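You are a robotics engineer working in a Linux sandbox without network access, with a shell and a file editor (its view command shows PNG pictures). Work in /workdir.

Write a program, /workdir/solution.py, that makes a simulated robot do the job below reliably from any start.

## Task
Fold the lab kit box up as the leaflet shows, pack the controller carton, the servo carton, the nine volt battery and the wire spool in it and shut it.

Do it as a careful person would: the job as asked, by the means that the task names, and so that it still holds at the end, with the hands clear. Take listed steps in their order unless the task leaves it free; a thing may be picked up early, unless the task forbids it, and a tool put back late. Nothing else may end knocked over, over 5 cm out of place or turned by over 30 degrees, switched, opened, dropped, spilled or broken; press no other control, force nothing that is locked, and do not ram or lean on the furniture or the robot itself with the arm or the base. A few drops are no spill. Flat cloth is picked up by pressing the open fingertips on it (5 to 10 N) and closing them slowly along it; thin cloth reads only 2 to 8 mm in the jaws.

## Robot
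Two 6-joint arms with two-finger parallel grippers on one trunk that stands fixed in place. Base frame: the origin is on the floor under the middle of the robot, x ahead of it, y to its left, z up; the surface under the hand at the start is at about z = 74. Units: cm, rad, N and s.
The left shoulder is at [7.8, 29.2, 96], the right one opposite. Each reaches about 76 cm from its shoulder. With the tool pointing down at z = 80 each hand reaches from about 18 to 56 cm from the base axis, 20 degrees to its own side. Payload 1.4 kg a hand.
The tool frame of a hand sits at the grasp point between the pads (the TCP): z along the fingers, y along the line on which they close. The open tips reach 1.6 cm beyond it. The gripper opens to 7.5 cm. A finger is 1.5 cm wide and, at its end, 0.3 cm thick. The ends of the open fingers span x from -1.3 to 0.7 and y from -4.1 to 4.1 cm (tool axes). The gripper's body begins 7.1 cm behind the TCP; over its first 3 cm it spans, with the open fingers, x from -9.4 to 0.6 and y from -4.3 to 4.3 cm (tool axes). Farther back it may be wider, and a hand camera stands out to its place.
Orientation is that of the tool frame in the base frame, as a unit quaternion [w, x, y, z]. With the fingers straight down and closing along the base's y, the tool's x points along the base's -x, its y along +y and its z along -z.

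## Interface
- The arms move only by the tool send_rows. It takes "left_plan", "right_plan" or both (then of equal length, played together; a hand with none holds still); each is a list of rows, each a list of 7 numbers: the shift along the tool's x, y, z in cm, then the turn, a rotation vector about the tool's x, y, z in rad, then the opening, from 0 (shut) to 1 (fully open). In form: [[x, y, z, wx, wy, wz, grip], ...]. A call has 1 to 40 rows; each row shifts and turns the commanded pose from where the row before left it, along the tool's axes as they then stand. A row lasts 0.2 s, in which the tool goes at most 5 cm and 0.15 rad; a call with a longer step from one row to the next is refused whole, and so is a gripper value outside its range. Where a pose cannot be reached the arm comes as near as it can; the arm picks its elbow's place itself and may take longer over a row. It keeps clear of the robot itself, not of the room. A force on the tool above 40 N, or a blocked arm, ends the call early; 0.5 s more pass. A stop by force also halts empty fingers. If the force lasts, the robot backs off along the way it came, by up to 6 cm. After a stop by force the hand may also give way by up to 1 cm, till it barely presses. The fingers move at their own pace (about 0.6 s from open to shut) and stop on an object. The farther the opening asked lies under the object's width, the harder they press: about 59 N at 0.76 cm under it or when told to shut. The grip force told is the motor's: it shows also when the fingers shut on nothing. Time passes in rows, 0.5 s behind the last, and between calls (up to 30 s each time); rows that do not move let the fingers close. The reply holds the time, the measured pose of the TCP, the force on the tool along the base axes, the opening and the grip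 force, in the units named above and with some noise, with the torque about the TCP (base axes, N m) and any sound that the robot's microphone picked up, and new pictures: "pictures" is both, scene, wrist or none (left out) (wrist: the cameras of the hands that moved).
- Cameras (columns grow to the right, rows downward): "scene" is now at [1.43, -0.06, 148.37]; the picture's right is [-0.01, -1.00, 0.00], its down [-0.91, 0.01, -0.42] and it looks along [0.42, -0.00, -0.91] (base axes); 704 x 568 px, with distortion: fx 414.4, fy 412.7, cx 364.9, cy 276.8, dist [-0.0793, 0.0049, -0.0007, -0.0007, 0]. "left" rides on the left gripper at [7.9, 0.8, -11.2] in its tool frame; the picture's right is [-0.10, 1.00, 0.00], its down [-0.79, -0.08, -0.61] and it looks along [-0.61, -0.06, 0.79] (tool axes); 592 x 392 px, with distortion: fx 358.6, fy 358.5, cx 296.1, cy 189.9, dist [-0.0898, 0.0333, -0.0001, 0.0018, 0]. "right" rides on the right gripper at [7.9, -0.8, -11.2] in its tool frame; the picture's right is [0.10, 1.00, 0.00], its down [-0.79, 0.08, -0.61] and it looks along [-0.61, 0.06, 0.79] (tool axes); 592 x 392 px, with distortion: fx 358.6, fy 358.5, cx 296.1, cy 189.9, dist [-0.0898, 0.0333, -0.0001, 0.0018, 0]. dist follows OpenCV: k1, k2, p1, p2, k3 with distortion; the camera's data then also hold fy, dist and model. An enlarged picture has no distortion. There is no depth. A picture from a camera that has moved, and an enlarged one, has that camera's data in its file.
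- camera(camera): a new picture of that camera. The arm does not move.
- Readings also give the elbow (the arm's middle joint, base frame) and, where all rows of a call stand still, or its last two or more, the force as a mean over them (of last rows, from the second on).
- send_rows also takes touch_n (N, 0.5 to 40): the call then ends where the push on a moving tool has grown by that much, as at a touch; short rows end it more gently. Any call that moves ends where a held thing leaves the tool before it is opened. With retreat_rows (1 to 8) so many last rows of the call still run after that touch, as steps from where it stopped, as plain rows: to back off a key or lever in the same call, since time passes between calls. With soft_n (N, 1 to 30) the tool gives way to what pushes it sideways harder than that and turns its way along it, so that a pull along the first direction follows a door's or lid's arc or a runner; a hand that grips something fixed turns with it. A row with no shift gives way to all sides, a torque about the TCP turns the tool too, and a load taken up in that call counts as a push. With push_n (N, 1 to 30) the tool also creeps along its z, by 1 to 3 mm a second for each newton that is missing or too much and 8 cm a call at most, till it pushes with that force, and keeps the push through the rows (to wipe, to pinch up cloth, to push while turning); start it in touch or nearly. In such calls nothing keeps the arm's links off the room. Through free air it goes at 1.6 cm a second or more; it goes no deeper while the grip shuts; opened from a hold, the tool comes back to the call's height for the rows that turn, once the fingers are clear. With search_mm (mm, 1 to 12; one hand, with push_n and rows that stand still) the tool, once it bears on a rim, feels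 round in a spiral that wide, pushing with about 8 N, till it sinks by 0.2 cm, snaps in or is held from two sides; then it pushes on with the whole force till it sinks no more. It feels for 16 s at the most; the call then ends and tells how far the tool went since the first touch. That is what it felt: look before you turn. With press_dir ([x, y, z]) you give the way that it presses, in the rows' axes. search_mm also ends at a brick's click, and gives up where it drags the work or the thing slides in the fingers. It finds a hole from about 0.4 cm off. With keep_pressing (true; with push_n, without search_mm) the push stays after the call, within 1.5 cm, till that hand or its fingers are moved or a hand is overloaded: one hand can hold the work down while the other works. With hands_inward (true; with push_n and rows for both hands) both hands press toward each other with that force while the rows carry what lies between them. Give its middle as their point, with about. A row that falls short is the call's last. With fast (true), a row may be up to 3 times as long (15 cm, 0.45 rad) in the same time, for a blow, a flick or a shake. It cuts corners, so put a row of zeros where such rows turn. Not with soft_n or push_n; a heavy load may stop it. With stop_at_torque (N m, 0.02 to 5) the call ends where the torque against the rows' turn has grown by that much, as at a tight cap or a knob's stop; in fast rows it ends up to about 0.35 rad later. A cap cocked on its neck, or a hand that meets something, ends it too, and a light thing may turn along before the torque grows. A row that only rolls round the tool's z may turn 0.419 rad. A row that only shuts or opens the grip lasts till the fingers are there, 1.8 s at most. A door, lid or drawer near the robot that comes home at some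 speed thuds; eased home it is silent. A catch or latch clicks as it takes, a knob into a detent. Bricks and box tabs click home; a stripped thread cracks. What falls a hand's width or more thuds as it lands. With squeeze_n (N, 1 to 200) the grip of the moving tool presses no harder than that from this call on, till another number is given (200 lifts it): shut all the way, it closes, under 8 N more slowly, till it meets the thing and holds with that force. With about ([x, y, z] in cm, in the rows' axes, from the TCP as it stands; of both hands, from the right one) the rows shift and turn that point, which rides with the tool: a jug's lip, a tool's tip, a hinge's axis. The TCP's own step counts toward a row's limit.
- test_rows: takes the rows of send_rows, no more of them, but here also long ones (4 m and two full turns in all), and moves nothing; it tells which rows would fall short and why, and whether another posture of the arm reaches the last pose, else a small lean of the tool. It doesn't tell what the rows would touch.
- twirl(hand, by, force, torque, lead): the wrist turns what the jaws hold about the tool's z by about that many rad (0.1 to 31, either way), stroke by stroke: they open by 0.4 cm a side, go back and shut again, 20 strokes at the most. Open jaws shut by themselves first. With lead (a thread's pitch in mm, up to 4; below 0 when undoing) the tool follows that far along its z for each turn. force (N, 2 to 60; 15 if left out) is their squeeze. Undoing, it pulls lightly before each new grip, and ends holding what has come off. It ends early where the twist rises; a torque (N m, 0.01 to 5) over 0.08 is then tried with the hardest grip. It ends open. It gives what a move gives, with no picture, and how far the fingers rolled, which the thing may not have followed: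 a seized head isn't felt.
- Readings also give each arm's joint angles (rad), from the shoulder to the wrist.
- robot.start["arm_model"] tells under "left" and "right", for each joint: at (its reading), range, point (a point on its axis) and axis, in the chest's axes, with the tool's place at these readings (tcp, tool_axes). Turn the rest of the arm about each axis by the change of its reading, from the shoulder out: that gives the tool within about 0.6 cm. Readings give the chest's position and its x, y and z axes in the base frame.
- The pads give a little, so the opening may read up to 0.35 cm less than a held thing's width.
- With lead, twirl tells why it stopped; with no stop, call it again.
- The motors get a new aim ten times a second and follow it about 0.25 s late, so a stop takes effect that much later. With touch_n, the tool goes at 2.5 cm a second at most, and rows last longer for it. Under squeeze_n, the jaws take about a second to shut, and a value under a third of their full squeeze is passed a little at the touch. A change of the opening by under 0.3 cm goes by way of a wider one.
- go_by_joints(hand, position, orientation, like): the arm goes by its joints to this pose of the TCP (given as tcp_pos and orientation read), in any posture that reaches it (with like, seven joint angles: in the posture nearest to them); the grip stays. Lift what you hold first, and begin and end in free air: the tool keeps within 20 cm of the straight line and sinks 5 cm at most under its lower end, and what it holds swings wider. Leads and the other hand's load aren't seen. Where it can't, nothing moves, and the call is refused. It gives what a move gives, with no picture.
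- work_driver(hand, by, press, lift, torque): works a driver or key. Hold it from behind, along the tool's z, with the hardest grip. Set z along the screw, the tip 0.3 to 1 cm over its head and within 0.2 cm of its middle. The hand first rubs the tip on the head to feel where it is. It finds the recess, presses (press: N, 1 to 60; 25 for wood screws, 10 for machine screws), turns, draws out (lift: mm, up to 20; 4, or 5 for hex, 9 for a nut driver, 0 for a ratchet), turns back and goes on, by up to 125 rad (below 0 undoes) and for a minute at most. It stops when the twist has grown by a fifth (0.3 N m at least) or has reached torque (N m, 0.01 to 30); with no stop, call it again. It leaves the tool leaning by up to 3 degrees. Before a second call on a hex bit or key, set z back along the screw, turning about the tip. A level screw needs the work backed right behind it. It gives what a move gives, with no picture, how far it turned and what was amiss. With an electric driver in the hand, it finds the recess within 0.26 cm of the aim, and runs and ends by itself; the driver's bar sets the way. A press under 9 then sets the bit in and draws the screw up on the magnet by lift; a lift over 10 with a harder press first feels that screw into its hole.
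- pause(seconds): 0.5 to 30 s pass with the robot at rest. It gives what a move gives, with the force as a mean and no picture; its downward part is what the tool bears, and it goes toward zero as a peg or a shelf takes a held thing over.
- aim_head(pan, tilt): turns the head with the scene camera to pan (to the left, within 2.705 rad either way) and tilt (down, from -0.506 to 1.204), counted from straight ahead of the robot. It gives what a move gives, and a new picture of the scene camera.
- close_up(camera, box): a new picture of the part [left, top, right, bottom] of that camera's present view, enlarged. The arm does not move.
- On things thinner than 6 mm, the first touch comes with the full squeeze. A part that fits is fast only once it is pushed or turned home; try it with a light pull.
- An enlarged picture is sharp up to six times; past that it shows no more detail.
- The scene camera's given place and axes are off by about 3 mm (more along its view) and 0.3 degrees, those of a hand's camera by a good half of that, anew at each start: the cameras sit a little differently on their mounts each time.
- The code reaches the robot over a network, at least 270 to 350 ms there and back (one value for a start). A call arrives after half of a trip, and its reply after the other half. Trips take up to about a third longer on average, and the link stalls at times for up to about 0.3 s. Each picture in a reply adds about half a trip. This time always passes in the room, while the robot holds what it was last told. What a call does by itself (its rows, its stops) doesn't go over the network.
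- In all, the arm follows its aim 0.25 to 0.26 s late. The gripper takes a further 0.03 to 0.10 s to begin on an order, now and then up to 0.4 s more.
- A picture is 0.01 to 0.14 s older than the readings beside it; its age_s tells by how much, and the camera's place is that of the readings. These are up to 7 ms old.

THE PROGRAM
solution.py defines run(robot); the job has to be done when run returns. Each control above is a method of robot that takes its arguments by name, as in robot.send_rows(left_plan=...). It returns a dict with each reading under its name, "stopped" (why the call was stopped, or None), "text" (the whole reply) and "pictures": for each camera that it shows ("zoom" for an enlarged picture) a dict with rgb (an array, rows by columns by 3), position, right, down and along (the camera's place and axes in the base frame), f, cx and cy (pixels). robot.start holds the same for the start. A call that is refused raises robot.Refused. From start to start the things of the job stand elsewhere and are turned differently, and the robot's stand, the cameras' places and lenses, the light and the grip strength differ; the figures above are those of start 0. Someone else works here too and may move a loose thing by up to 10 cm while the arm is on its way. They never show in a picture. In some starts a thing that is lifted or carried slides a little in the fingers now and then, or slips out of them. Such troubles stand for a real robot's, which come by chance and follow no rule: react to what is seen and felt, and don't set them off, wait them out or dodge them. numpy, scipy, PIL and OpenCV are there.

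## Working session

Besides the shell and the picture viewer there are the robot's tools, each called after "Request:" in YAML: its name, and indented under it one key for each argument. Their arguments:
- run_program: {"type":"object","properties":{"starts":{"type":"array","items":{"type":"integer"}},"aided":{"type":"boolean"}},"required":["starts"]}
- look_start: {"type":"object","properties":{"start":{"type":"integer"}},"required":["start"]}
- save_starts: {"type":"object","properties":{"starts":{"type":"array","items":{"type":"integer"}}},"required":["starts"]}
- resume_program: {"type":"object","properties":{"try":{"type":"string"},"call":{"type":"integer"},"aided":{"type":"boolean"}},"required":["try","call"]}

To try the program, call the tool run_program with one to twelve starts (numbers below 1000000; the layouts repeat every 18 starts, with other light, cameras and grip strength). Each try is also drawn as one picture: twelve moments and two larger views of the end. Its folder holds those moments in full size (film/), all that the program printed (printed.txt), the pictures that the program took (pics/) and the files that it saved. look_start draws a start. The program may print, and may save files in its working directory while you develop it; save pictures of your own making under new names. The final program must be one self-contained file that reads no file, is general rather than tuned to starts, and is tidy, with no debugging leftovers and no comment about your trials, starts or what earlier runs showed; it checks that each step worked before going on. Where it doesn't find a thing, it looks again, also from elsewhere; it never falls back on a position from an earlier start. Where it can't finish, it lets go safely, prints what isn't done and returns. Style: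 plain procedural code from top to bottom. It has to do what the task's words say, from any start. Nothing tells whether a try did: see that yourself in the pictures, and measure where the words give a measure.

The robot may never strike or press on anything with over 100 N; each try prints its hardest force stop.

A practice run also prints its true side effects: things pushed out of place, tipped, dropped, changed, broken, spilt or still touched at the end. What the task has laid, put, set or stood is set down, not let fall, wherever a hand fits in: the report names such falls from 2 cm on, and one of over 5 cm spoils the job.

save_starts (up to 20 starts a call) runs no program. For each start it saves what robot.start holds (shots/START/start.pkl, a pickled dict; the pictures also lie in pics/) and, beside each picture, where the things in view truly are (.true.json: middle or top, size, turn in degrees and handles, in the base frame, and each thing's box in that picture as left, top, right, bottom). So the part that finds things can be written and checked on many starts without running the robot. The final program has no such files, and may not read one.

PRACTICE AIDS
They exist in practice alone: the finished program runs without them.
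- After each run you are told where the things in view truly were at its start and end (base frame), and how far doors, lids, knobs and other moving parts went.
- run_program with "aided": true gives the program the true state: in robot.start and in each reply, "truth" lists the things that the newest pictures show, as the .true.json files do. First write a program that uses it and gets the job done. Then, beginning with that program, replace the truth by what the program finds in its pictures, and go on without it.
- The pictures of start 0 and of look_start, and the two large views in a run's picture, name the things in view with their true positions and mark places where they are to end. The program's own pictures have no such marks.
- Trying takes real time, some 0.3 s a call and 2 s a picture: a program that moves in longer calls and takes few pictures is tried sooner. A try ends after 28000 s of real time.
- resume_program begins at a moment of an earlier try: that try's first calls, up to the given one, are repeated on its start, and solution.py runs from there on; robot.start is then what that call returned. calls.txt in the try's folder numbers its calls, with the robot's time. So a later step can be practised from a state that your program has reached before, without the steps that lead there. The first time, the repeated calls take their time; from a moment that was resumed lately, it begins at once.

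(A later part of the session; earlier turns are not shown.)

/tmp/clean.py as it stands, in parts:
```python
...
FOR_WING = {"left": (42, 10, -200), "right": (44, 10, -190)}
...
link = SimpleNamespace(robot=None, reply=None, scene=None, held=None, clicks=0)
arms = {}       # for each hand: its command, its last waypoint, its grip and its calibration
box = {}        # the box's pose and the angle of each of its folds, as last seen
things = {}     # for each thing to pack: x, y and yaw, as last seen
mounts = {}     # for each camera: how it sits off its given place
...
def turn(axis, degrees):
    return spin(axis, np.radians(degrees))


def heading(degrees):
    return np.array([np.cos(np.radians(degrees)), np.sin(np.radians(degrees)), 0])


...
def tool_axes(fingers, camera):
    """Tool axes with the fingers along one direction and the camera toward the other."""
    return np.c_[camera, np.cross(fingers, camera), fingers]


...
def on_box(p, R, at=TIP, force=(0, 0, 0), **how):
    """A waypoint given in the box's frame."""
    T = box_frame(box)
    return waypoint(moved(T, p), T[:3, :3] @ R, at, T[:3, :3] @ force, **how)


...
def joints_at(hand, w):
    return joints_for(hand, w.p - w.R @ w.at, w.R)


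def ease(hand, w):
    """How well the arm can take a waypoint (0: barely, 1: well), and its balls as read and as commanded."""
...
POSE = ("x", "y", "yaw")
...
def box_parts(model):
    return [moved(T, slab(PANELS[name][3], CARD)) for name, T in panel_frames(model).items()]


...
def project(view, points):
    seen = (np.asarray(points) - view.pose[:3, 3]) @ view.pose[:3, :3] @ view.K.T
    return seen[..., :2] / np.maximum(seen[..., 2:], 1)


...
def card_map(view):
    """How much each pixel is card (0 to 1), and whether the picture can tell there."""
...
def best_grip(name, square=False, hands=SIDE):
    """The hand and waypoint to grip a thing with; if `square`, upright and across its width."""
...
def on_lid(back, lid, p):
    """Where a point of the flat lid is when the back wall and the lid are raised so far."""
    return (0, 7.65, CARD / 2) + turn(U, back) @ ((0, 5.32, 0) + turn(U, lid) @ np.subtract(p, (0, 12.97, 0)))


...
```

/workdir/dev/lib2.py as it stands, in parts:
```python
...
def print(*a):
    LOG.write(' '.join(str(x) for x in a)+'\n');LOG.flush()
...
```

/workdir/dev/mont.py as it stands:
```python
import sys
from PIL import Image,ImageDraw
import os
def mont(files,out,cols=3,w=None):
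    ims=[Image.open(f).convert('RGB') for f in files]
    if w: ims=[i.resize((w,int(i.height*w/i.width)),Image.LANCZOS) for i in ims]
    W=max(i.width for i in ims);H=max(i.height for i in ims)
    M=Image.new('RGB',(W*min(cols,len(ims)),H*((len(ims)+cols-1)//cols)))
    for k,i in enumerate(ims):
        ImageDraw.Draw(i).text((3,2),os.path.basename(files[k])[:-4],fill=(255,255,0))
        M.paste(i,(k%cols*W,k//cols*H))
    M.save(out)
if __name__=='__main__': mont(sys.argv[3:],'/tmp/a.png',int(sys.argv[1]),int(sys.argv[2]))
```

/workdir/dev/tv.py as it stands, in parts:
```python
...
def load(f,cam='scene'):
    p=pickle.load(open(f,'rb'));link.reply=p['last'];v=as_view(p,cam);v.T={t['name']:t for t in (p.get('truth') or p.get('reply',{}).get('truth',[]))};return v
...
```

Request:
run_program:
  starts: [16,24,30,33]
  aided: true

```text
start 16: the program ran to its end; ended at 925 s after 283 calls; force stops 0; side effects: kit box front is still touched; kit box inner is still touched; picture: runs/070_start16/film.png
truly, at the start (base frame, cm): lab kit box middle [39.3, -4.5, 74.1], turned -69.0 degrees; controller carton middle [34.2, 14.1, 75.0], turned -178.0 degrees; lab kit box inside top [39.5, -4.5, 74.3], turned -69.0 degrees; servo carton middle [27.8, 23.7, 75.0], turned -111.0 degrees; nine volt battery middle [41.7, -41.6, 74.8], turned 132.0 degrees; wire spool middle [26.9, -29.3, 75.0], turned -98.0 degrees; lab kit box left side middle [34.9, 7.0, 74.1], turned to 0.0 degrees (shut 90.0, open 0.0); lab kit box right front ear middle [34.1, -19.7, 74.1], turned to -0.0 degrees (shut 90.0, open 0.0); lab kit box left front ear middle [25.4, 3.3, 74.1], turned to -0.0 degrees (shut 90.0, open 0.0); lab kit box left back ear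 middle [44.5, 10.6, 74.1], turned to 0.0 degrees (shut 90.0, open 0.0); lab kit box right side middle [43.7, -16.0, 74.1], turned to 0.0 degrees (shut 90.0, open 0.0); lab kit box wall top middle [26.9, -9.3, 74.1], turned to -0.0 degrees (shut 90.0, open 0.0); lab kit box inner wall middle [24.1, -10.3, 74.1], turned to -0.0 degrees (shut 90.0, open 0.0); lab kit box front wall middle [29.7, -8.2, 74.1], turned to -0.0 degrees (shut 90.0, open 0.0); lab kit box back wall middle [49.0, -0.9, 74.1], turned to -0.0 degrees (shut 90.0, open 0.0); lab kit box left lid wing middle [54.4, 13.2, 74.1], turned to 0.0 degrees (shut 90.0, open 0.0)
truly, at the end (base frame, cm): lab kit box middle [44.1, 10.1, 74.1], turned 169.0 degrees; controller carton middle [43.2, 39.8, 75.0], turned -177.0 degrees; lab kit box inside top [44.1, 9.9, 74.3], turned 169.0 degrees; servo carton middle [30.9, 39.8, 75.0], turned -110.0 degrees; wire spool middle [31.0, -44.9, 75.0], turned -97.0 degrees; lab kit box wall top middle [45.4, 17.3, 79.5], turned to 88.9 degrees (shut 90.0, open 0.0); lab kit box inner wall middle [45.4, 17.0, 76.9], turned to 91.6 degrees (shut 90.0, open 0.0); lab kit box front wall middle [45.5, 17.6, 76.8], turned to 89.8 degrees (shut 90.0, open 0.0); lab kit box right lid wing middle [31.8, -5.7, 82.0], turned to 92.0 degrees (shut 90.0, open 0.0); lab kit box left front ear middle [52.1, 16.1, 76.8], turned to 89.6 degrees (shut 90.0, open 0.0); lab kit box lid flap middle [39.2, -16.2, 84.7], turned to -9.7 degrees (shut 90.0, open 0.0); lab kit box lid middle [40.7, -8.2, 80.1], turned to 6.7 degrees (shut 90.0, open 0.0); lab kit box left side middle [53.6, 8.3, 76.8], turned to 89.4 degrees (shut 90.0, open 0.0); lab kit box right side middle [34.6,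 11.9, 76.8], turned to 89.4 degrees (shut 90.0, open 0.0); lab kit box left back ear middle [49.4, 1.6, 76.8], turned to 88.0 degrees (shut 90.0, open 0.0); lab kit box right back ear middle [36.1, 4.0, 76.8], turned to 87.9 degrees (shut 90.0, open 0.0)
truly, parts that move: lab kit box left side turns from 90 (shut) to 0 (open) degrees: 0 at the start, 0 to 160.6 on the way, 89.4 at the end; lab kit box right front ear turns from 90 (shut) to 0 (open) degrees: -0 at the start, -76 to 141.2 on the way, 89.6 at the end; lab kit box left front ear turns from 90 (shut) to 0 (open) degrees: -0 at the start, -77.3 to 141.8 on the way, 89.6 at the end; lab kit box left back ear turns from 90 (shut) to 0 (open) degrees: 0 at the start, -77.2 to 156.1 on the way, 88 at the end; lab kit box right side turns from 90 (shut) to 0 (open) degrees: 0 at the start, 0 to 160.2 on the way, 89.4 at the end; lab kit box wall top turns from 90 (shut) to 0 (open) degrees: -0 at the start, -0 to 97.2 on the way, 88.9 at the end; lab kit box inner wall turns from 90 (shut) to 0 (open) degrees: -0 at the start, -0 to 112.1 on the way, 91.6 at the end; lab kit box front wall turns from 90 (shut) to 0 (open) degrees: -0 at the start, -0.1 to 90.9 on the way, 89.8 at the end
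the front wall did not stay rolled in

start 24: the program ran to its end; ended at 848 s after 248 calls; force stops 0; side effects: kit box front is still touched; kit box inner is still touched; picture: runs/070_start24/film.png
truly, at the start (base frame, cm): lab kit box middle [35.1, -6.3, 74.1], turned -93.0 degrees; controller carton middle [56.2, 15.0, 75.0], turned 65.0 degrees; lab kit box inside top [35.2, -6.3, 74.3], turned -93.0 degrees; servo carton middle [38.0, 20.1, 75.0], turned 109.0 degrees; nine volt battery middle [35.8, -30.7, 74.8], turned 119.0 degrees; wire spool middle [44.1, -29.2, 75.0], turned -168.0 degrees; lab kit box left side middle [35.7, 6.0, 74.1], turned to 0.0 degrees (shut 90.0, open 0.0); lab kit box left front ear middle [25.5, 6.6, 74.1], turned to -0.0 degrees (shut 90.0, open 0.0); lab kit box right side middle [34.4, -18.6, 74.1], turned to 0.0 degrees (shut 90.0, open 0.0); lab kit box right back ear middle [44.6, -19.1, 74.1], turned to 0.0 degrees (shut 90.0, open 0.0); lab kit box left back ear middle [46.0, 5.5, 74.1], turned to 0.0 degrees (shut 90.0, open 0.0); lab kit box right front ear middle [24.1, -18.0, 74.1], turned to -0.0 degrees (shut 90.0, open 0.0); lab kit box front wall middle [24.7, -5.7, 74.1], turned to -0.0 degrees (shut 90.0, open 0.0); lab kit box wall top middle [21.8, -5.5, 74.1], turned to -0.0 degrees (shut 90.0, open 0.0); lab kit box back wall middle [45.4, -6.8, 74.1], turned to -0.0 degrees (shut 90.0, open 0.0); lab kit box inner wall middle [18.8, -5.4, 74.1], turned to -0.0 degrees (shut 90.0, open 0.0)
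truly, at the end (base frame, cm): lab kit box middle [44.6, 10.3, 74.1], turned 169.0 degrees; controller carton middle [43.2, 40.3, 75.0], turned 96.0 degrees; lab kit box inside top [44.6, 10.2, 74.3], turned 169.0 degrees; servo carton middle [31.1, 40.1, 75.0], turned 110.0 degrees; nine volt battery middle [31.1, -40.9, 74.8], turned 119.0 degrees; lab kit box wall top middle [46.0, 17.5, 79.5], turned to 85.3 degrees (shut 90.0, open 0.0); lab kit box inner wall middle [45.9, 17.2, 76.9], turned to 95.3 degrees (shut 90.0, open 0.0); lab kit box front wall middle [46.0, 17.9, 76.8], turned to 89.7 degrees (shut 90.0, open 0.0); lab kit box right lid wing middle [32.3, -5.5, 82.0], turned to 93.7 degrees (shut 90.0, open 0.0); lab kit box left front ear middle [52.6, 16.3, 76.8], turned to 89.6 degrees (shut 90.0, open 0.0); lab kit box lid flap middle [39.5, -16.0, 84.5], turned to -11.0 degrees (shut 90.0, open 0.0); lab kit box lid middle [41.1, -7.9, 80.1], turned to 6.7 degrees (shut 90.0, open 0.0); lab kit box right side middle [35.1, 12.2, 76.8], turned to 90.2 degrees (shut 90.0, open 0.0); lab kit box left side middle [54.1, 8.5, 76.8], turned to 90.1 degrees (shut 90.0, open 0.0); lab kit box right back ear middle [36.6, 4.3, 76.8], turned to 88.2 degrees (shut 90.0, open 0.0); lab kit box left back ear middle [49.8, 1.8, 76.8], turned to 88.1 degrees (shut 90.0, open 0.0)
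truly, parts that move: lab kit box left side turns from 90 (shut) to 0 (open) degrees: 0 at the start, 0 to 159.7 on the way, 90.1 at the end; lab kit box left front ear turns from 90 (shut) to 0 (open) degrees: -0 at the start, -74.3 to 141.2 on the way, 89.6 at the end; lab kit box right side turns from 90 (shut) to 0 (open) degrees: 0 at the start, 0 to 160 on the way, 90.2 at the end; lab kit box right back ear turns from 90 (shut) to 0 (open) degrees: 0 at the start, -75.2 to 157.7 on the way, 88.2 at the end; lab kit box left back ear turns from 90 (shut) to 0 (open) degrees: 0 at the start, -74.3 to 153.8 on the way, 88.1 at the end; lab kit box right front ear turns from 90 (shut) to 0 (open) degrees: -0 at the start, -75.2 to 141.7 on the way, 89.6 at the end; lab kit box front wall turns from 90 (shut) to 0 (open) degrees: -0 at the start, -0.1 to 90.9 on the way, 89.7 at the end; lab kit box wall top turns from 90 (shut) to 0 (open) degrees: -0 at the start, -0 to 97.9 on the way, 85.3 at the end

start 30: the program ran to its end; ended at 1054 s after 337 calls; force stops 0; side effects: kit box front is still touched; kit box inner is still touched; picture: runs/070_start30/film.png
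truly, at the start (base frame, cm): lab kit box middle [37.2, -2.6, 74.1], turned -100.0 degrees; controller carton middle [26.0, 29.9, 75.0], turned -31.0 degrees; lab kit box inside top [37.3, -2.6, 74.3], turned -100.0 degrees; servo carton middle [19.0, 18.9, 75.0], turned 168.0 degrees; nine volt battery middle [28.4, -22.1, 74.8], turned 94.0 degrees; wire spool middle [18.5, -21.3, 75.0], turned 73.0 degrees; lab kit box right side middle [35.0, -14.7, 74.1], turned to 0.0 degrees (shut 90.0, open 0.0); lab kit box right front ear middle [24.9, -12.9, 74.1], turned to -0.0 degrees (shut 90.0, open 0.0); lab kit box front wall middle [27.0, -0.8, 74.1], turned to -0.0 degrees (shut 90.0, open 0.0); lab kit box wall top middle [24.0, -0.3, 74.1], turned to -0.0 degrees (shut 90.0, open 0.0); lab kit box inner wall middle [21.2, 0.2, 74.1], turned to -0.0 degrees (shut 90.0, open 0.0); lab kit box right back ear middle [45.1, -16.5, 74.1], turned to 0.0 degrees (shut 90.0, open 0.0); lab kit box back wall middle [47.3, -4.4, 74.1], turned to -0.0 degrees (shut 90.0, open 0.0); lab kit box left front ear middle [29.2, 11.3, 74.1], turned to -0.0 degrees (shut 90.0, open 0.0); lab kit box left side middle [39.3, 9.5, 74.1], turned to 0.0 degrees (shut 90.0, open 0.0); lab kit box right lid wing middle [55.3, -17.2, 74.1], turned to 0.0 degrees (shut 90.0, open 0.0)
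truly, at the end (base frame, cm): lab kit box middle [44.3, 10.4, 74.1], turned 169.0 degrees; controller carton middle [31.0, 40.1, 75.0], turned -32.0 degrees; lab kit box inside top [44.3, 10.2, 74.3], turned 169.0 degrees; servo carton middle [37.2, 46.1, 75.0], turned -72.0 degrees; nine volt battery middle [30.7, -40.4, 74.8], turned 96.0 degrees; wire spool middle [43.3, 39.6, 75.0], turned 134.0 degrees; lab kit box wall top middle [45.7, 17.6, 79.5], turned to 88.1 degrees (shut 90.0, open 0.0); lab kit box inner wall middle [45.7, 17.3, 76.9], turned to 92.4 degrees (shut 90.0, open 0.0); lab kit box front wall middle [45.8, 17.9, 76.8], turned to 90.1 degrees (shut 90.0, open 0.0); lab kit box right lid wing middle [32.0, -5.2, 82.2], turned to 92.0 degrees (shut 90.0, open 0.0); lab kit box left front ear middle [52.4, 16.3, 76.8], turned to 89.7 degrees (shut 90.0, open 0.0); lab kit box lid flap middle [39.3, -15.6, 85.1], turned to -9.0 degrees (shut 90.0, open 0.0); lab kit box lid middle [40.8, -7.7, 80.3], turned to 7.2 degrees (shut 90.0, open 0.0); lab kit box left side middle [53.9, 8.6, 76.8], turned to 89.3 degrees (shut 90.0, open 0.0); lab kit box right side middle [34.8, 12.2, 76.8], turned to 89.3 degrees (shut 90.0, open 0.0); lab kit box left back ear middle [49.6, 1.8, 76.8], turned to 87.9 degrees (shut 90.0, open 0.0)
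truly, parts that move: lab kit box right side turns from 90 (shut) to 0 (open) degrees: 0 at the start, 0 to 160.4 on the way, 89.3 at the end; lab kit box right front ear turns from 90 (shut) to 0 (open) degrees: -0 at the start, -76.4 to 141.4 on the way, 89.7 at the end; lab kit box front wall turns from 90 (shut) to 0 (open) degrees: -0 at the start, -0.1 to 91 on the way, 90.1 at the end; lab kit box wall top turns from 90 (shut) to 0 (open) degrees: -0 at the start, -0 to 97.8 on the way, 88.1 at the end; lab kit box inner wall turns from 90 (shut) to 0 (open) degrees: -0 at the start, -0 to 111.3 on the way, 92.4 at the end; lab kit box right back ear turns from 90 (shut) to 0 (open) degrees: 0 at the start, -76.4 to 157.5 on the way, 88.1 at the end; lab kit box back wall turns from 90 (shut) to 0 (open) degrees: -0 at the start, -0.6 to 26.7 on the way, 26.7 at the end; lab kit box left front ear turns from 90 (shut) to 0 (open) degrees: -0 at the start, -76.3 to 142 on the way, 89.7 at the end
the front wall did not stay rolled in
the front wall did not stay rolled in

start 33: the program ran to its end; ended at 837 s after 248 calls; force stops 0; side effects: kit box front is still touched; kit box inner is still touched; picture: runs/070_start33/film.png
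truly, at the start (base frame, cm): lab kit box middle [40.0, 3.8, 74.1], turned -166.0 degrees; controller carton middle [37.6, 43.0, 75.0], turned -162.0 degrees; lab kit box inside top [40.0, 3.6, 74.3], turned -166.0 degrees; servo carton middle [32.6, 29.4, 75.0], turned -101.0 degrees; nine volt battery middle [21.4, -7.0, 74.8], turned 169.0 degrees; wire spool middle [25.4, -23.9, 75.0], turned 53.0 degrees; lab kit box right back ear middle [30.5, -9.1, 74.1], turned to 0.0 degrees (shut 90.0, open 0.0); lab kit box right side middle [28.0, 0.8, 74.1], turned to 0.0 degrees (shut 90.0, open 0.0); lab kit box inner wall middle [36.0, 19.6, 74.1], turned to -0.0 degrees (shut 90.0, open 0.0); lab kit box wall top middle [36.7, 16.7, 74.1], turned to -0.0 degrees (shut 90.0, open 0.0); lab kit box front wall middle [37.5, 13.8, 74.1], turned to -0.0 degrees (shut 90.0, open 0.0); lab kit box right lid wing middle [34.0, -18.7, 74.1], turned to 0.0 degrees (shut 90.0, open 0.0); lab kit box back wall middle [42.4, -6.2, 74.1], turned to -0.0 degrees (shut 90.0, open 0.0); lab kit box right front ear middle [25.5, 10.8, 74.1], turned to -0.0 degrees (shut 90.0, open 0.0); lab kit box left front ear middle [49.4, 16.7, 74.1], turned to -0.0 degrees (shut 90.0, open 0.0); lab kit box lid middle [44.8, -15.7, 74.1], turned to 0.0 degrees (shut 90.0, open 0.0)
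truly, at the end (base frame, cm): lab kit box middle [44.2, 10.0, 74.1], turned 169.0 degrees; controller carton middle [37.6, 43.0, 75.0], turned -162.0 degrees; lab kit box inside top [44.2, 9.8, 74.3], turned 169.0 degrees; servo carton middle [28.0, 39.8, 75.0], turned -100.0 degrees; wire spool middle [31.1, -40.8, 75.0], turned 53.0 degrees; lab kit box wall top middle [45.6, 17.2, 79.5], turned to 88.7 degrees (shut 90.0, open 0.0); lab kit box inner wall middle [45.5, 16.9, 76.9], turned to 91.8 degrees (shut 90.0, open 0.0); lab kit box front wall middle [45.6, 17.5, 76.8], turned to 89.5 degrees (shut 90.0, open 0.0); lab kit box right lid wing middle [31.9, -5.9, 81.9], turned to 91.7 degrees (shut 90.0, open 0.0); lab kit box left front ear middle [52.2, 16.0, 76.8], turned to 89.6 degrees (shut 90.0, open 0.0); lab kit box lid flap middle [39.3, -16.3, 84.6], turned to -9.9 degrees (shut 90.0, open 0.0); lab kit box lid middle [40.8, -8.3, 80.0], turned to 7.9 degrees (shut 90.0, open 0.0); lab kit box right side middle [34.7, 11.8, 76.8], turned to 90.0 degrees (shut 90.0, open 0.0); lab kit box left side middle [53.7, 8.2, 76.8], turned to 90.0 degrees (shut 90.0, open 0.0); lab kit box right back ear middle [36.3, 3.9, 76.8], turned to 88.2 degrees (shut 90.0, open 0.0); lab kit box left back ear middle [49.5, 1.5, 76.8], turned to 88.5 degrees (shut 90.0, open 0.0)
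truly, parts that move: lab kit box right back ear turns from 90 (shut) to 0 (open) degrees: 0 at the start, -76.2 to 157 on the way, 88.2 at the end; lab kit box right side turns from 90 (shut) to 0 (open) degrees: 0 at the start, 0 to 160.3 on the way, 90 at the end; lab kit box inner wall turns from 90 (shut) to 0 (open) degrees: -0 at the start, -0 to 110.7 on the way, 91.8 at the end; lab kit box wall top turns from 90 (shut) to 0 (open) degrees: -0 at the start, -0 to 97.1 on the way, 88.7 at the end; lab kit box front wall turns from 90 (shut) to 0 (open) degrees: -0 at the start, -0.1 to 90.9 on the way, 89.5 at the end; lab kit box right lid wing turns from 90 (shut) to 0 (open) degrees: 0 at the start, 0 to 159.2 on the way, 91.7 at the end; lab kit box back wall turns from 90 (shut) to 0 (open) degrees: -0 at the start, -0.8 to 26 on the way, 26 at the end; lab kit box right front ear turns from 90 (shut) to 0 (open) degrees: -0 at the start, -76.2 to 141.4 on the way, 89.6 at the end
```

```bash
cd /workdir; for s in 16 24 30 33; do echo == $s; grep -E "latch_front|SETBACK|heard" runs/070_start$s/log.txt | sed -E 's/^ *[0-9]+ +[0-9]+ +//; s/(rfe|lfe|rs|ls|rbe|lbe|front|inner)=[0-9.]+ ?//g; s/latch_front:1.//; s/l\[.*\] g/g/' | tr '\n' ' ' | cut -c1-900; echo; done; for s in 16 24; do grep -E "fold_wing:1[67]|VAR" runs/070_start$s/log.txt | cut -c20-150; done
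```

```text
== 16
58 g0.89 N26 | rim=67.9  60 g0.88 N26 |  61 g0.88 N26 |  63 g0.88 N26 |  63 g0.88 N25 |  63 g0.88 N26 |  63 g0.88 N26 |  60 g0.88 N25 |  61 g0.88 N25 | rim=68.9 63 g0.88 N25 |  63 g0.88 N26 |  63 g0.88 N25 |  63 g0.88 N25 |  60 g0.88 N26 |  61 g0.88 N25 |  63 g0.88 N26 |  63 g0.88 N25 |  63 g0.88 N25 |  63 g0.88 N26 |  60 g0.88 N25 |  61 g0.88 N26 |  63 g0.88 N25 |  63 g0.88 N26 |  63 g0.88 N25 |  63 g0.86 N26 |  66 g0.86 N26 |  68 g2.70 N0 |  SETBACK roll_front:1288 the front wall did not stay rolled in 58 g0.84 N54 | rim=70.6  60 g0.88 N24 |  61 g0.83 N54 |  63 g0.89 N24 |  63 g0.89 N12 | rim=75.5  NOTE 63 heard: click, click 63 g0.93 N7 | rim=80.3  63 g0.93 N7 |  66 g0.92 N6 |  68 g2.76 N0 |  

== 24
58 g0.85 N60 | rim=69.9  60 g0.89 N31 |  61 g0.84 N60 |  63 g0.88 N20 |  63 g0.91 N13 | rim=73.4  63 g0.94 N7 | rim=79.4  63 g0.94 N7 |  NOTE 66 heard: click, click 66 g0.94 N8 |  68 g2.71 N0 |  

== 30
58 g0.90 N25 | rim=69.1  60 g0.85 N41 |  61 g0.85 N41 |  63 g0.85 N41 |  63 g0.85 N40 |  63 g0.84 N40 |  63 g0.84 N40 |  60 g0.85 N40 |  61 g0.85 N41 |  63 g0.85 N40 |  63 g0.85 N40 |  63 g0.85 N41 |  63 g0.85 N41 |  60 g0.85 N41 |  61 g0.84 N40 |  63 g0.84 N41 |  63 g0.84 N40 |  63 g0.84 N40 |  63 g0.84 N41 |  60 g0.84 N40 |  61 g0.84 N41 |  63 g0.84 N40 |  63 g0.84 N41 |  63 g0.84 N40 |  63 g0.85 N41 |  66 g0.85 N41 |  68 g2.66 N0 |  SETBACK roll_front:1288 the front wall did not stay rolled in 58 g0.86 N41 | rim=68.9  60 g0.86 N41 |  61 g0.86 N41 |  63 g0.86 N41 |  63 g0.86 N41 |  63 g0.86 N41 |  63 g0.86 N41 |  60 g0.86 N41 |  61 g0.86 N41 |  63 g0.86 N41 | box[  37.     3.9 -180.     0. ] 63 g0.86 N41 |  63 g0.86 N40 |  63 g0.86 N41 |  60 g0.86 N41 |  61 g0.86 N41 |  63 g0.86 N41 |  63 g0.86 N42 |  63 g0.86 N41 |  63 g0.86 N41 | box[ 37.    3.9 180.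    0. ] 60 g0.86 N41 |  61 g0.86 

== 33
58 g0.80 N55 | rim=69.4  60 g0.87 N25 |  61 g0.85 N55 |  63 g0.90 N24 |  63 g0.91 N13 |  63 g0.96 N7 | rim=77.8 63 g0.96 N8 |  66 g0.97 N5 |  68 g2.73 N0 |  NOTE press_rim:1294 heard: click, click 

1707 r[ 0.2 -0.   0.1] g0.20 N54 | ls=89.4 lbe=88.0 rs=89.4 rw=30.7 lid=5.8
1709 r[ 0.3  0.3 -0.3] g0.29 N54 | rw=145.3 flap=-18.9
1710 r[ 0.5  0.2 -0.3] g0.43 N54 | lid=3.1 flap=-17.9
1711 r[ 0.   0.1 -0. ] g2.23 N0 | rw=84.1 lid=4.4 flap=-0.9 box[ 44.1  10.  170.    0. ]
us': 3.5}
1714 r[ 0.1  0.1 -0.1] g0.19 N54 | rw=89.8
1715 r[ 0.5  0.  -0. ] g0.23 N54 | rw=151.1 flap=-22.3
1716 r[ 0.6  0.1 -0.1] g0.27 N54 | rw=152.2 flap=-20.7
1717 r[ 0.1 -0.  -0.1] g2.20 N0 | rw=89.6 lid=6.1 flap=-0.9
24.2}
1714 r[-0.   0.1 -0.1] g0.17 N55 | 
1715 r[ 0.2 -0.   0.1] g0.22 N54 | rw=154.5 lid=4.5 flap=-18.3
1716 r[ 0.3 -0.  -0.1] g0.22 N54 | rw=155.8
1717 r[-0.  -0.   0.1] g2.31 N0 | rw=92.4 flap=-5.3
h': 10}
1714 r[ 0.1  0.1 -0.2] g0.20 N54 | rw=90.2 lid=5.4
1715 r[ 0.3  0.1 -0.1] g0.22 N54 | rw=152.7 flap=-22.8
1716 r[ 0.4  0.2 -0.3] g0.25 N54 | rw=153.9
1717 r[-0.2 -0.   0.1] g2.20 N0 | rw=92.4 flap=-9.6
us': 3.4, 'v': 23.8}
1714 r[-0.   0.3  0. ] g0.19 N54 | rw=90.2
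1715 r[0.3 0.2 0. ] g0.19 N53 | rw=155.1 lid=6.7 flap=-15.3
1716 r[0.3 0.1 0.1] g0.21 N54 | rw=158.7 flap=-19.5
1717 r[-0.2 -0.   0.2] g2.30 N0 | rw=92.0 flap=-9.7
1707 r[ 0.3 -0.1  0. ] g0.60 N7 | rw=22.5 lid=6.0 flap=0.8
1709 r[ 0.4  0.1 -0.5] g0.33 N60 | rw=143.2 lid=3.1 flap=-20.5 box[ 44.4  10.5 170.    0. ]
1710 r[ 0.6 -0.2 -0.2] g0.40 N60 | lid=1.5
1711 r[ 0.  -0.2  0.1] g2.20 N0 | rw=82.7 lid=4.6 flap=-8.2
us': 3.5}
1714 r[ 0.  -0.3  0.1] g0.21 N60 | rw=88.9
1715 r[ 0.2 -0.4  0.1] g0.21 N60 | rw=150.8 flap=-25.4
1716 r[ 0.3 -0.3  0. ] g0.25 N60 | rw=151.9
1717 r[ 0.  -0.2  0. ] g2.29 N0 | rw=89.3 lid=5.6 flap=-11.0
24.2}
1714 r[-0.  0. -0.] g0.15 N60 | 
1715 r[ 0.1 -0.2 -0. ] g0.15 N60 | rw=155.2 flap=-18.4
1716 r[ 0.1 -0.1 -0. ] g0.22 N60 | rw=157.0 flap=-19.5
1717 r[ 0.  -0.2  0.1] g2.27 N0 | rw=92.2 flap=-11.1
h': 10}
1714 r[ 0.  -0.1 -0.1] g0.19 N60 | rw=89.9
1715 r[ 0.2 -0.1 -0. ] g0.19 N60 | rw=153.4 flap=-23.8 box[ 44.5  10.4 168.    0. ]
1716 r[ 0.2 -0.  -0.2] g0.23 N60 | rw=154.4
1717 r[ 0.  -0.2  0. ] g2.30 N0 | rw=92.4 flap=-11.0
us': 3.4, 'v': 23.8}
1714 r[-0.1  0.   0.1] g0.19 N60 | rw=89.8
1715 r[ 0.1 -0.1  0. ] g0.19 N60 | rw=154.7 lid=6.5 flap=-15.0
1716 r[ 0.1 -0.2  0.1] g0.21 N60 | rw=158.3 flap=-19.9
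1717 r[ 0.1 -0.2  0.1] g2.21 N0 | rw=93.7 flap=-11.0
```

```bash
cd /workdir/dev; cat > /tmp/v.py <<'E'
import pickle,sys
exec(open('/tmp/clean.py').read())
outs=[]
for f in sys.argv[1:]:
    d=pickle.load(open(f,'rb'));v=SimpleNamespace(**d['view']);v.rgb=cv2.imdecode(v.rgb,1)[...,::-1].copy()
    link.reply=d['reply'];things.clear();things.update(d['things'])
    card,known=card_map(v)
    im=v.rgb[...,::-1].copy()
    for m,c in ((d['model'],(0,0,255)),({**d['model'],**d['ang']},(0,255,0))):
        for p in box_parts(m): cv2.polylines(im,[cv2.convexHull(project(v,p).astype(np.int32))],True,c,1)
    cm=np.dstack([card*255*known+128*(1-known),card*255*known,card*255*known]).astype(np.uint8)
    o=np.hstack([im,cm]);outs.append(cv2.resize(o,(1200,int(1200*o.shape[0]/o.shape[1]))));print(f,d['misfit'])
cv2.imwrite('/tmp/a.png',np.vstack(outs))
E
ls ../runs/067_start7/look_* | tail -1; python3 /tmp/v.py ../runs/067_start16/look_407.pkl $(ls ../runs/067_start7/look_* | tail -1); grep -h LOOK ../runs/067*/log.txt | awk '{print $5,$6}' | grep -v err | head -3; for s in 7 8 9 13 14 20 24 28 30 33 35; do grep LOOK ../runs/067_start$s/log.txt | tail -1 | cut -c10-110; done
```

```text
../runs/067_start7/look_329.pkl
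../runs/067_start16/look_407.pkl 0.08854263
../runs/067_start7/look_329.pkl 0.01069568
misfit 0.101
misfit 0.089
misfit 0.084
LOOK misfit 0.011 err [ 0.  -0.1 -0.5] lid 100/93? back 87/88? flap 88/87  cpu 11.6 | 
LOOK misfit 0.009 err [0.1 0.1 0.2] lid 90/93? back 87/88? flap 88/87  cpu 9.9 | 
LOOK misfit 0.009 err [-0.1 -0.1 -0.1] lid 93/93? back 87/88? flap 88/87  cpu 13.4 | 
LOOK misfit 0.011 err [0.1 0.1 0.2] lid 98/93? back 86/88? flap 88/87  cpu 13.5 | 
LOOK misfit 0.011 err [-0.   0.2 -0.3] lid 98/93? back 87/88? flap 88/87  cpu 14.3 | 
LOOK misfit 0.008 err [ 0.   0.1 -0.6] lid 98/93? back 86/88? flap 88/87  cpu 13.6 | 
LOOK misfit 0.007 err [ 0.   0.  -0.3] lid 98/92? back 87/88? flap 88/88  cpu 8.8 | 
LOOK misfit 0.008 err [ 0.1 -0.2  0.3] lid 98/93? back 87/88? flap 88/87  cpu 12.9 | 
LOOK misfit 0.010 err [0.  0.  0.6] lid 90/93? back 87/88? flap 88/87  cpu 9.0 | 
LOOK misfit 0.011 err [-0.1  0.1  0.5] lid 100/93? back 86/88? flap 88/87  cpu 11.4 | 
LOOK misfit 0.008 err [-0.1 -0.  -0.2] lid 101/92? back 86/88? flap 88/87  cpu 10.2 | 
```

View /tmp/a.png

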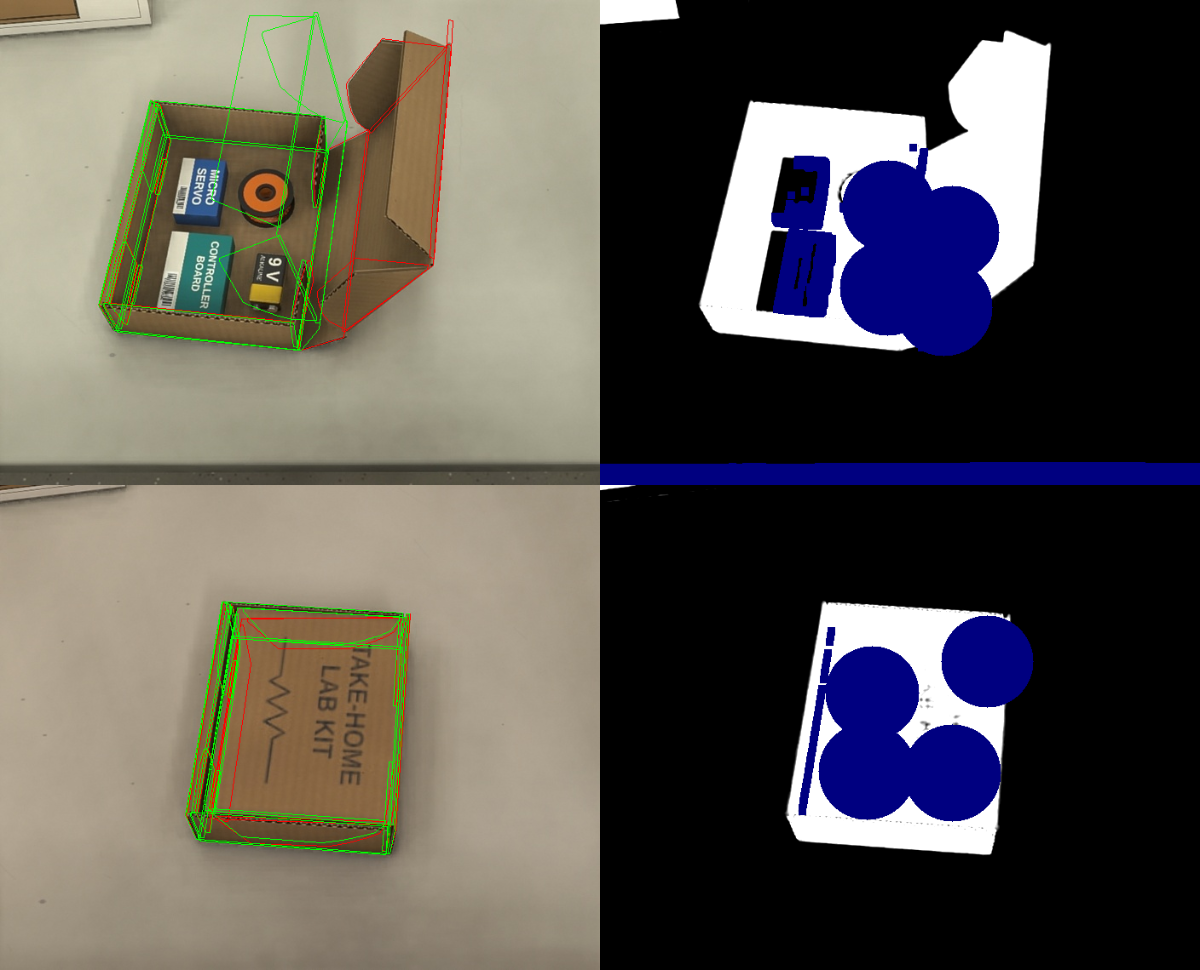

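```bash
cd /workdir/dev; cat > /tmp/k.py <<'E'
import pickle,sys
exec(open('/tmp/clean.py').read())
s=pickle.load(open('/workdir/runs/067_start16/mv_280.pkl','rb'))
box.update(s['box'])
for h,a in s['arms'].items(): arms[h]=SimpleNamespace(**dict(a,last=SimpleNamespace(**a['last'])))
def on_wing(s,angle,pitch,away=0,radius=3.4,v=23.8):
    c, n, _ = heading(angle); M = turn(U, back + lid); out = M @ (s * c, 0, n)
    return on_box(on_lid(back, lid, (9.19 * s, v + away, 0)) + radius * out, tool_axes(M @ -V, -out) @ turn(V, pitch))
np.set_printoptions(precision=2,suppress=True,linewidth=200)
for side,sg,start,pitch in (('left',-1,0,10),('left',-1,0,5),('right',1,32,0)):
  box.update(zip(POSE,FOR_WING[side]))
  for back,lid in ((18,3),(22,4),(24,6),(28,8)):
    r=3.2-start/50
    print(side,pitch,back,lid,np.array([ease('right',on_wing(sg,start,pitch,4.5,r))[0],ease('right',on_wing(sg,start,pitch,0,r))[0]]+[ease('right',on_wing(sg,a,pitch))[0] for a in (start,60,90,120,140,157,160)]+[ease('right',on_wing(sg,92,pitch,4.5))[0]]))
E
python3 /tmp/k.py; for s in 35 24; do echo == $s; grep -B7 -A3 -E "SETBACK.*(slipped|not gripped)" ../runs/067_start$s/log.txt | cut -c1-170; done
```

```text
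left 10 18 3 [2.42 2.46 2.46 4.23 3.81 3.72 3.01 2.27 2.19 4.68]
left 10 22 4 [3.13 3.18 3.18 4.99 5.93 4.96 3.55 2.61 2.49 5.52]
left 10 24 6 [3.7  3.76 3.76 5.59 6.54 5.56 4.08 3.03 2.76 6.18]
left 10 28 8 [4.56 4.63 4.63 6.48 7.25 6.59 5.03 3.02 2.61 7.15]
left 5 18 3 [2.49 2.72 2.71 3.37 2.43 2.5  3.11 2.63 2.57 3.93]
left 5 22 4 [3.24 3.45 3.44 4.62 4.9  4.87 3.71 2.8  2.38 4.78]
left 5 24 6 [3.84 4.03 4.03 5.23 5.87 5.42 4.2  2.63 2.2  5.45]
left 5 28 8 [4.75 4.92 4.92 6.13 6.78 6.38 4.89 2.51 2.08 6.44]
right 0 18 3 [-1.   -0.66 -0.98  1.23  1.11  2.18  3.13  2.98  2.96  2.76]
right 0 22 4 [ 0.69  0.05 -0.12  1.75  3.18  4.18  3.94  3.77  3.75  3.58]
right 0 24 6 [1.38 0.73 0.63 2.27 3.68 4.84 4.44 4.27 4.28 4.01]
right 0 28 8 [2.11 1.87 1.82 3.21 4.57 5.46 5.   5.04 5.09 4.85]
== 35
 61  142 rest | 
 63  142 THING ws scene [ 30.5 -40.9 -36. ] err [-0.2 -0.3  0. ] z 75.0 tilt 0
 64  147 pick:895 r[-0.3  0.  -0. ] g7.49 | 
 65  147 THING nvb right [  34.4  -15.5 -157. ] err [ 0.1 -0.1 -1. ] z 74.8 tilt 0
 66  149 pick:907 r[-0.2  0.2 -0. ] g7.49 | 
 67  153 pick:909 r[-0.1  0.  -0.2] g2.54 | 
 68  157    NOTE carry:919 stopped in row 14 (right hand): the held thing left the tool; the commanded pose is now the measured one
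 68  157 SETBACK carry:919 the nine volt battery slipped out
 68  157 STEP 2 recover
 69  160 recover:1521 r[-0.2 -0.1  0.4] g1.89 | 
 73  162 LOOK misfit 0.008 err [-0.1 -0.1  0.1]  cpu 0.8 | 
== 24
 69  163 carry:921 l[-0.2 -0.1  0. ] g7.49 | 
 70  166 rest | 
 72  166 THING sc scene [ 31.2  40.3 109. ] err [0.1 0.1 0. ] z 75.0 tilt 0
 73  172 pick:895 l[ 0.5  0.4 -0. ] g7.49 | 
 74  172 THING cc left [56.6 14.8 66. ] err [ 0.4 -0.2  1. ] z 75.0 tilt 0
 75  175 pick:907 l[0.6 0.8 1.5] g7.50 | 
 76  178 pick:913 l[ 0.1 -0.1  0. ] g7.50 | 
 76  178 SETBACK pick:914 the controller carton was not gripped
 76  178 STEP 2 recover
 78  182 recover:1521 l[ 0.9  4.  -1.3] g7.50 | 
 81  184 LOOK misfit 0.008 err [-0.1 -0.  -0.3]  cpu 1.0 | 
--
 86  188 THING sc scene [ 31.2  40.3 110. ] err [0.1 0.1 1. ] z 75.0 tilt 0
 88  188 THING nvb scene [ 30.9 -41.1 -61. ] err [-0.2 -0.2  1. ] z 74.8 tilt 0
 90  188 THING ws scene [ 43.1 -41.2 -47. ] err [-0.1 -0.2 -0. ] z 75.0 tilt 0
 91  200 pick:895 l[ 0.5  0.4 -0. ] g7.50 | 
 92  200 THING cc left [56.6 14.9 66. ] err [ 0.5 -0.2  1. ] z 75.0 tilt 0
 93  203 pick:907 l[0.6 1.  1.6] g7.47 | 
 94  206 pick:913 l[0.3 0.3 1.2] g7.48 | 
 94  206 SETBACK pick:914 the controller carton was not gripped
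 94  206 STEP 2 recover
 96  210 recover:1521 l[0.7 3.  0.1] g7.48 | 
 99  212 LOOK misfit 0.008 err [-0.1 -0.  -0.3]  cpu 1.0 | 
```

```bash
cd /workdir/dev; sed -n 1,175p p5.py
```

```text
# ---------------------------------------------------------------- room to work in

def filled(corners, count=6):
    """Points spread over a convex part."""
    return np.linspace(corners[:, None], corners[None], count).reshape(-1, 3)


def obstacles(leaving_out=None):
    """Points on what stands on the table: the box's raised panels and the things."""
    points = np.concatenate([filled(part[1::2]) for part in box_parts(box)])
    points = [points[points[:, 2] > TABLE + 1.5], [(0, 0, 0)]]
    points += [filled(thing_parts(name, *pose)[0][1::2], 4) for name, pose in things.items() if name != leaving_out]
    return np.unique(np.concatenate(points).round(), axis=0)


def room_gap(b, points):
    """Clearance of an arm's balls from these points, and from the back left where the leaflet leans."""
    x, y, z, r = b.T
    leaflet = np.hypot(np.maximum(0.87 * (52 - x) + 0.5 * (z - TABLE), 0), np.maximum(27 - y, 0)) - r
    return min(leaflet.min(), (np.linalg.norm(b[:, None, :3] - points, axis=2) - r[:, None]).min())


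def path_ease(hand, path, points):
    """The least ease along the waypoints, with their clearance counted in, and all their balls."""
    least, swept = 1, []
    for w in path:
        score, b = ease(hand, w)
        least = min(least, score if b is None else min(score, room_gap(b[0, 1:], points) / 0.7))
        if least < 0:
            return least, None
        swept.append(b)
    return least, np.concatenate(swept, axis=1)


def miss(hand):
    """By how much the hand is read to be off its last waypoint."""
    w = arms[hand].last
    return moved(true_frame(hand, read_joints(hand)), w.at) - w.p


# ---------------------------------------------------------------- carrying things

def backed(w, by, aside=0, **changes):
    return varied(w, p=w.p + w.R @ (aside, 0, -by), force=np.zeros(3), **changes)


def above(hand, w, height, **changes):
    """The waypoint raised, and leaning toward the shoulder where the arm's reach asks for it."""
    inward = (8, 29 * SIDE[hand], 0) - w.p * (1, 1, 0)
    choices = [raised(w, height, R=lean(inward, tilt) @ w.R, **changes) for tilt in (0, 6, 12, 18)]
    return next((choice for choice in choices if ease(hand, choice)[0] > 0.5), choices[0])


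def best_grip(name, square=False, hands=SIDE):
    """The hand and waypoint to grip a thing with; if `square`, upright and across its width."""
    x, y, yaw = things[name]
    length, width, _ = THINGS[name].size
    turns = range(0, 360, 30) if length == width else (0, 180) if square or length > 6 else (0, 90, 180, 270)
    slants = [(0, 0)] if square else product((0, 12, -12, 24, -24, 36, -36, 48, -48), (0, 10, -10, 20, -20))
    points = obstacles(name)
    best = (-9, None, None)
    for (pitch, roll), by, hand in product(slants, turns, hands):
        merit = SIDE[hand] * y / 200 - abs(pitch) / 60 - abs(roll) / 20
        if merit + 1 > best[0]:
            R = upright(yaw + by) @ turn(V, pitch) @ turn(U, roll)
            w = waypoint((x, y, TABLE + 0.3 + 3.9 * abs(R[2, 1]) + 0.6 * abs(R[2, 0])), R, grip=1, step=1.5)
            fingers = np.c_[w.p + np.array(list(product((0, -1.5), (-4.2, 4.2), [-1]))) @ R.T, [0.8] * 4]
            score = min(path_ease(hand, [w, backed(w, 7, 2)], points)[0], room_gap(fingers, points) / 0.7)
            if score > 0.1 and merit + score > best[0]:
                best = (merit + score, hand, w)
    return best[1:]


def seen_by_hand(hand, name):
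    view = shoot(hand)
    near = spot(view, name, things[name][:2], 14)
    return None if near is None else fit_thing(view, name, near)


def pick(name, square=False):
    """Grip the thing after a last look from close by; gives the hand and its waypoint."""
    for attempt in range(6):
        hand, grip = best_grip(name, square)
        if hand is None:
            raise Setback(f"there is no way to grip the {name}")
        rest(OTHER[hand])
        hovers = [backed(grip, by, aside, step=4.5, swing=True) for by, aside in ((9, 4), (7, 2), (13, 1))]
        hovers = [w for w in hovers if ease(hand, w)[0] > 0.1]
        move({hand: [hovers[attempt % len(hovers)]]}, hold=1)
        before = things[name]
        pose = seen_by_hand(hand, name)
        if pose is not None:
            things[name] = pose
        elif attempt % 2 == 0 or not locate(name):
            continue
        closer = best_grip(name, square, [hand])[1]
        if np.linalg.norm(things[name][:2] - before[:2]) < 1.5 and closer is not None:
            break
    else:
        raise Setback(f"the {name} was not made out")
    move({hand: [backed(closer, 7, 1, step=4, swing=True), backed(closer, 3, step=2.5), closer]})
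    if miss(hand)[2] < 0.9:
        move({hand: [varied(closer, grip=0)]}, hold=4, squeeze_n=30)
        if min(abs(finger_gap(hand) + 0.1 - size) for size in THINGS[name].size[:2]) < 0.4:
            link.held = hand, name
            return hand, varied(closer, grip=0)
    move({hand: [closer] * 4 + [backed(closer, 7)]}, squeeze_n=200)
    raise Setback(f"the {name} was not gripped")


def carry(hand, path, place, opening):
    """Take the held thing along the path, set it down at the place and draw back."""
    move({hand: path + [raised(place, 2, step=1.5), varied(place, step=0.6)]})
    link.held = None
    move({hand: [varied(place, grip=opening)] * 4 + [above(hand, place, 9, grip=opening)]}, squeeze_n=200)


def gap_to(points, others):
    return np.linalg.norm(np.asarray(points)[:, None, :2] - np.asarray(others)[:, :2], axis=2).min()


def out_of_the_way(name):
    x, y, _ = things[name]
    blank = np.concatenate([filled(part[::2]) for part in box_parts(box)])
    return (y > 33.5 or y < -38.5) and gap_to([(x, y)], blank) > 8 and best_grip(name, True)[0] is not None


def parking_place(hand, name, grip):
    """A waypoint that sets the gripped thing down on bare table, well clear of the work."""
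    logs = colours(link.scene)
    blank = np.concatenate([filled(part[::2]) for part in box_parts(box)])
    others = [pose for other, pose in things.items() if other != name] or [(0, 0)]
    points = obstacles(name)
    best = (-9, None)
    for x, y in product(range(28, 45, 3), (37, 40, 43, 46) if hand == "left" else (-41, -43, -45)):
        patch = from_above(link.scene, logs, (x, y), 4.5, 0.5, TABLE)
        unevenness = np.ptp(patch[..., 1]) + abs(patch[..., 1].mean()) / 2
        if gap_to([(x, y)], [things[name]]) < 7:
            unevenness = 0.4
        merit = min(gap_to([(x, y)], others) - 11, gap_to([(x, y)], blank) - 10, 0)
        merit -= 3 * np.clip(unevenness - 0.45, 0, 1) + abs(abs(y) - 41) / 30 + min(abs(x - 31), abs(x - 42)) / 20
        for by in range(-180, 180, 30):
            if merit + 1 - abs(by) / 400 > best[0]:
                w = varied(grip, p=np.r_[x, y, grip.p[2]], R=turn(UP, by) @ grip.R)
                score = path_ease(hand, [w, raised(w, 9)], points)[0]
                if score > 0.1 and merit + score - abs(by) / 400 > best[0]:
                    best = (merit + score - abs(by) / 400, w)
    return best[1]


def set_aside(name):
    hand, grip = pick(name)
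    place = parking_place(hand, name, grip) or grip
    lifted = raised(grip, 3.5, step=1.5)
    if ease(hand, lifted)[0] < 0.1:
        lifted = backed(grip, 4, step=1.5)
    carry(hand, [lifted, raised(place, 3.5, step=3, swing=True)], place, 1)
    locate(name)


def clear_table():
    """Set the things aside, since the box has to be turned where they lie."""
    for name in THINGS:
        locate(name)
    for _ in range(8):
        in_the_way = [name for name in THINGS if not out_of_the_way(name)]
        if not in_the_way:
            return
        set_aside(max(in_the_way, key=lambda name: abs(things[name][1]) * (best_grip(name)[0] is not None)))
    raise Setback("the table was not cleared")


# ---------------------------------------------------------------- handling the box
```

```bash
cd /workdir/dev; awk '$1>=73 && $1<=122' ../runs/067_start24/log.txt | grep -E "pick|carry|SETB|NOTE|THING cc" | cut -c1-170; python3 - <<'E'
import pickle,glob
exec(open('/tmp/clean.py').read())
print(sorted(glob.glob('/workdir/runs/067_start24/thing_0[79]*')))
s=pickle.load(open('/workdir/runs/067_start24/ck_02.pkl','rb'))
box.update(s['box']);mounts.update(s['mounts'])
for h,a in s['arms'].items(): arms[h]=SimpleNamespace(**dict(a,last=SimpleNamespace(**a['last'])))
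np.set_printoptions(precision=2,suppress=True,linewidth=200)
for n in ('074','092'):
    d=pickle.load(open('/workdir/runs/067_start24/thing_%s.pkl'%n,'rb'));things.update(d['things']);things[d['name']]=d['found']
    h,w=best_grip(d['name'],False,['left']);print(h,w.p,w.R[:,2],w.R[:,0],joints_at(h,w),ease(h,w)[0])
    v=SimpleNamespace(**d['view']);cv2.imwrite('/tmp/t%s.png'%n,cv2.imdecode(v.rgb,1))
E
python3 mont.py 2 592 /tmp/t074.png /tmp/t092.png
```

```text
 73  172 pick:895 l[ 0.5  0.4 -0. ] g7.49 | 
 74  172 THING cc left [56.6 14.8 66. ] err [ 0.4 -0.2  1. ] z 75.0 tilt 0
 75  175 pick:907 l[0.6 0.8 1.5] g7.50 | 
 76  178 pick:913 l[ 0.1 -0.1  0. ] g7.50 | 
 76  178 SETBACK pick:914 the controller carton was not gripped
 84  188 THING cc scene [56.3 15.1 65. ] err [ 0.2 -0.   0. ] z 75.0 tilt 0
 91  200 pick:895 l[ 0.5  0.4 -0. ] g7.50 | 
 92  200 THING cc left [56.6 14.9 66. ] err [ 0.5 -0.2  1. ] z 75.0 tilt 0
 93  203 pick:907 l[0.6 1.  1.6] g7.47 | 
 94  206 pick:913 l[0.3 0.3 1.2] g7.48 | 
 94  206 SETBACK pick:914 the controller carton was not gripped
102  216 THING cc scene [56.1 15.2 66. ] err [ 0.2 -0.   0. ] z 75.0 tilt 0
109  227 pick:895 l[ 0.4 -0.4 -0.3] g7.48 | 
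110  227 THING cc left [56.2 15.1 66. ] err [ 0.3 -0.1  0. ] z 75.0 tilt 0
111  230 pick:907 l[0.3 0.2 0.4] g7.48 | 
112  233 pick:909 l[ 0.3 -0.2 -0.2] g5.04 | 
113  238 carry:919 l[-0.2  0.  -0. ] g5.04 | 
114  241 carry:921 l[-0.2 -0.2 -0.1] g7.48 | 
117  244 THING cc scene [43.3 40.4 96. ] err [0.2 0.1 0. ] z 75.0 tilt 0
['/workdir/runs/067_start24/thing_072.pkl', '/workdir/runs/067_start24/thing_074.pkl', '/workdir/runs/067_start24/thing_090.pkl', '/workdir/runs/067_start24/thing_092.pkl']
left [56.63 14.8  74.3 ] [ 0.  0. -1.] [0.41 0.91 0.  ] [ 0.39  1.22  0.78  1.09  1.55 -1.68] 2.46128498562112
left [56.58 14.89 74.3 ] [ 0.  0. -1.] [0.41 0.91 0.  ] [ 0.38  1.22  0.79  1.08  1.55 -1.68] 2.4604621012660886
```

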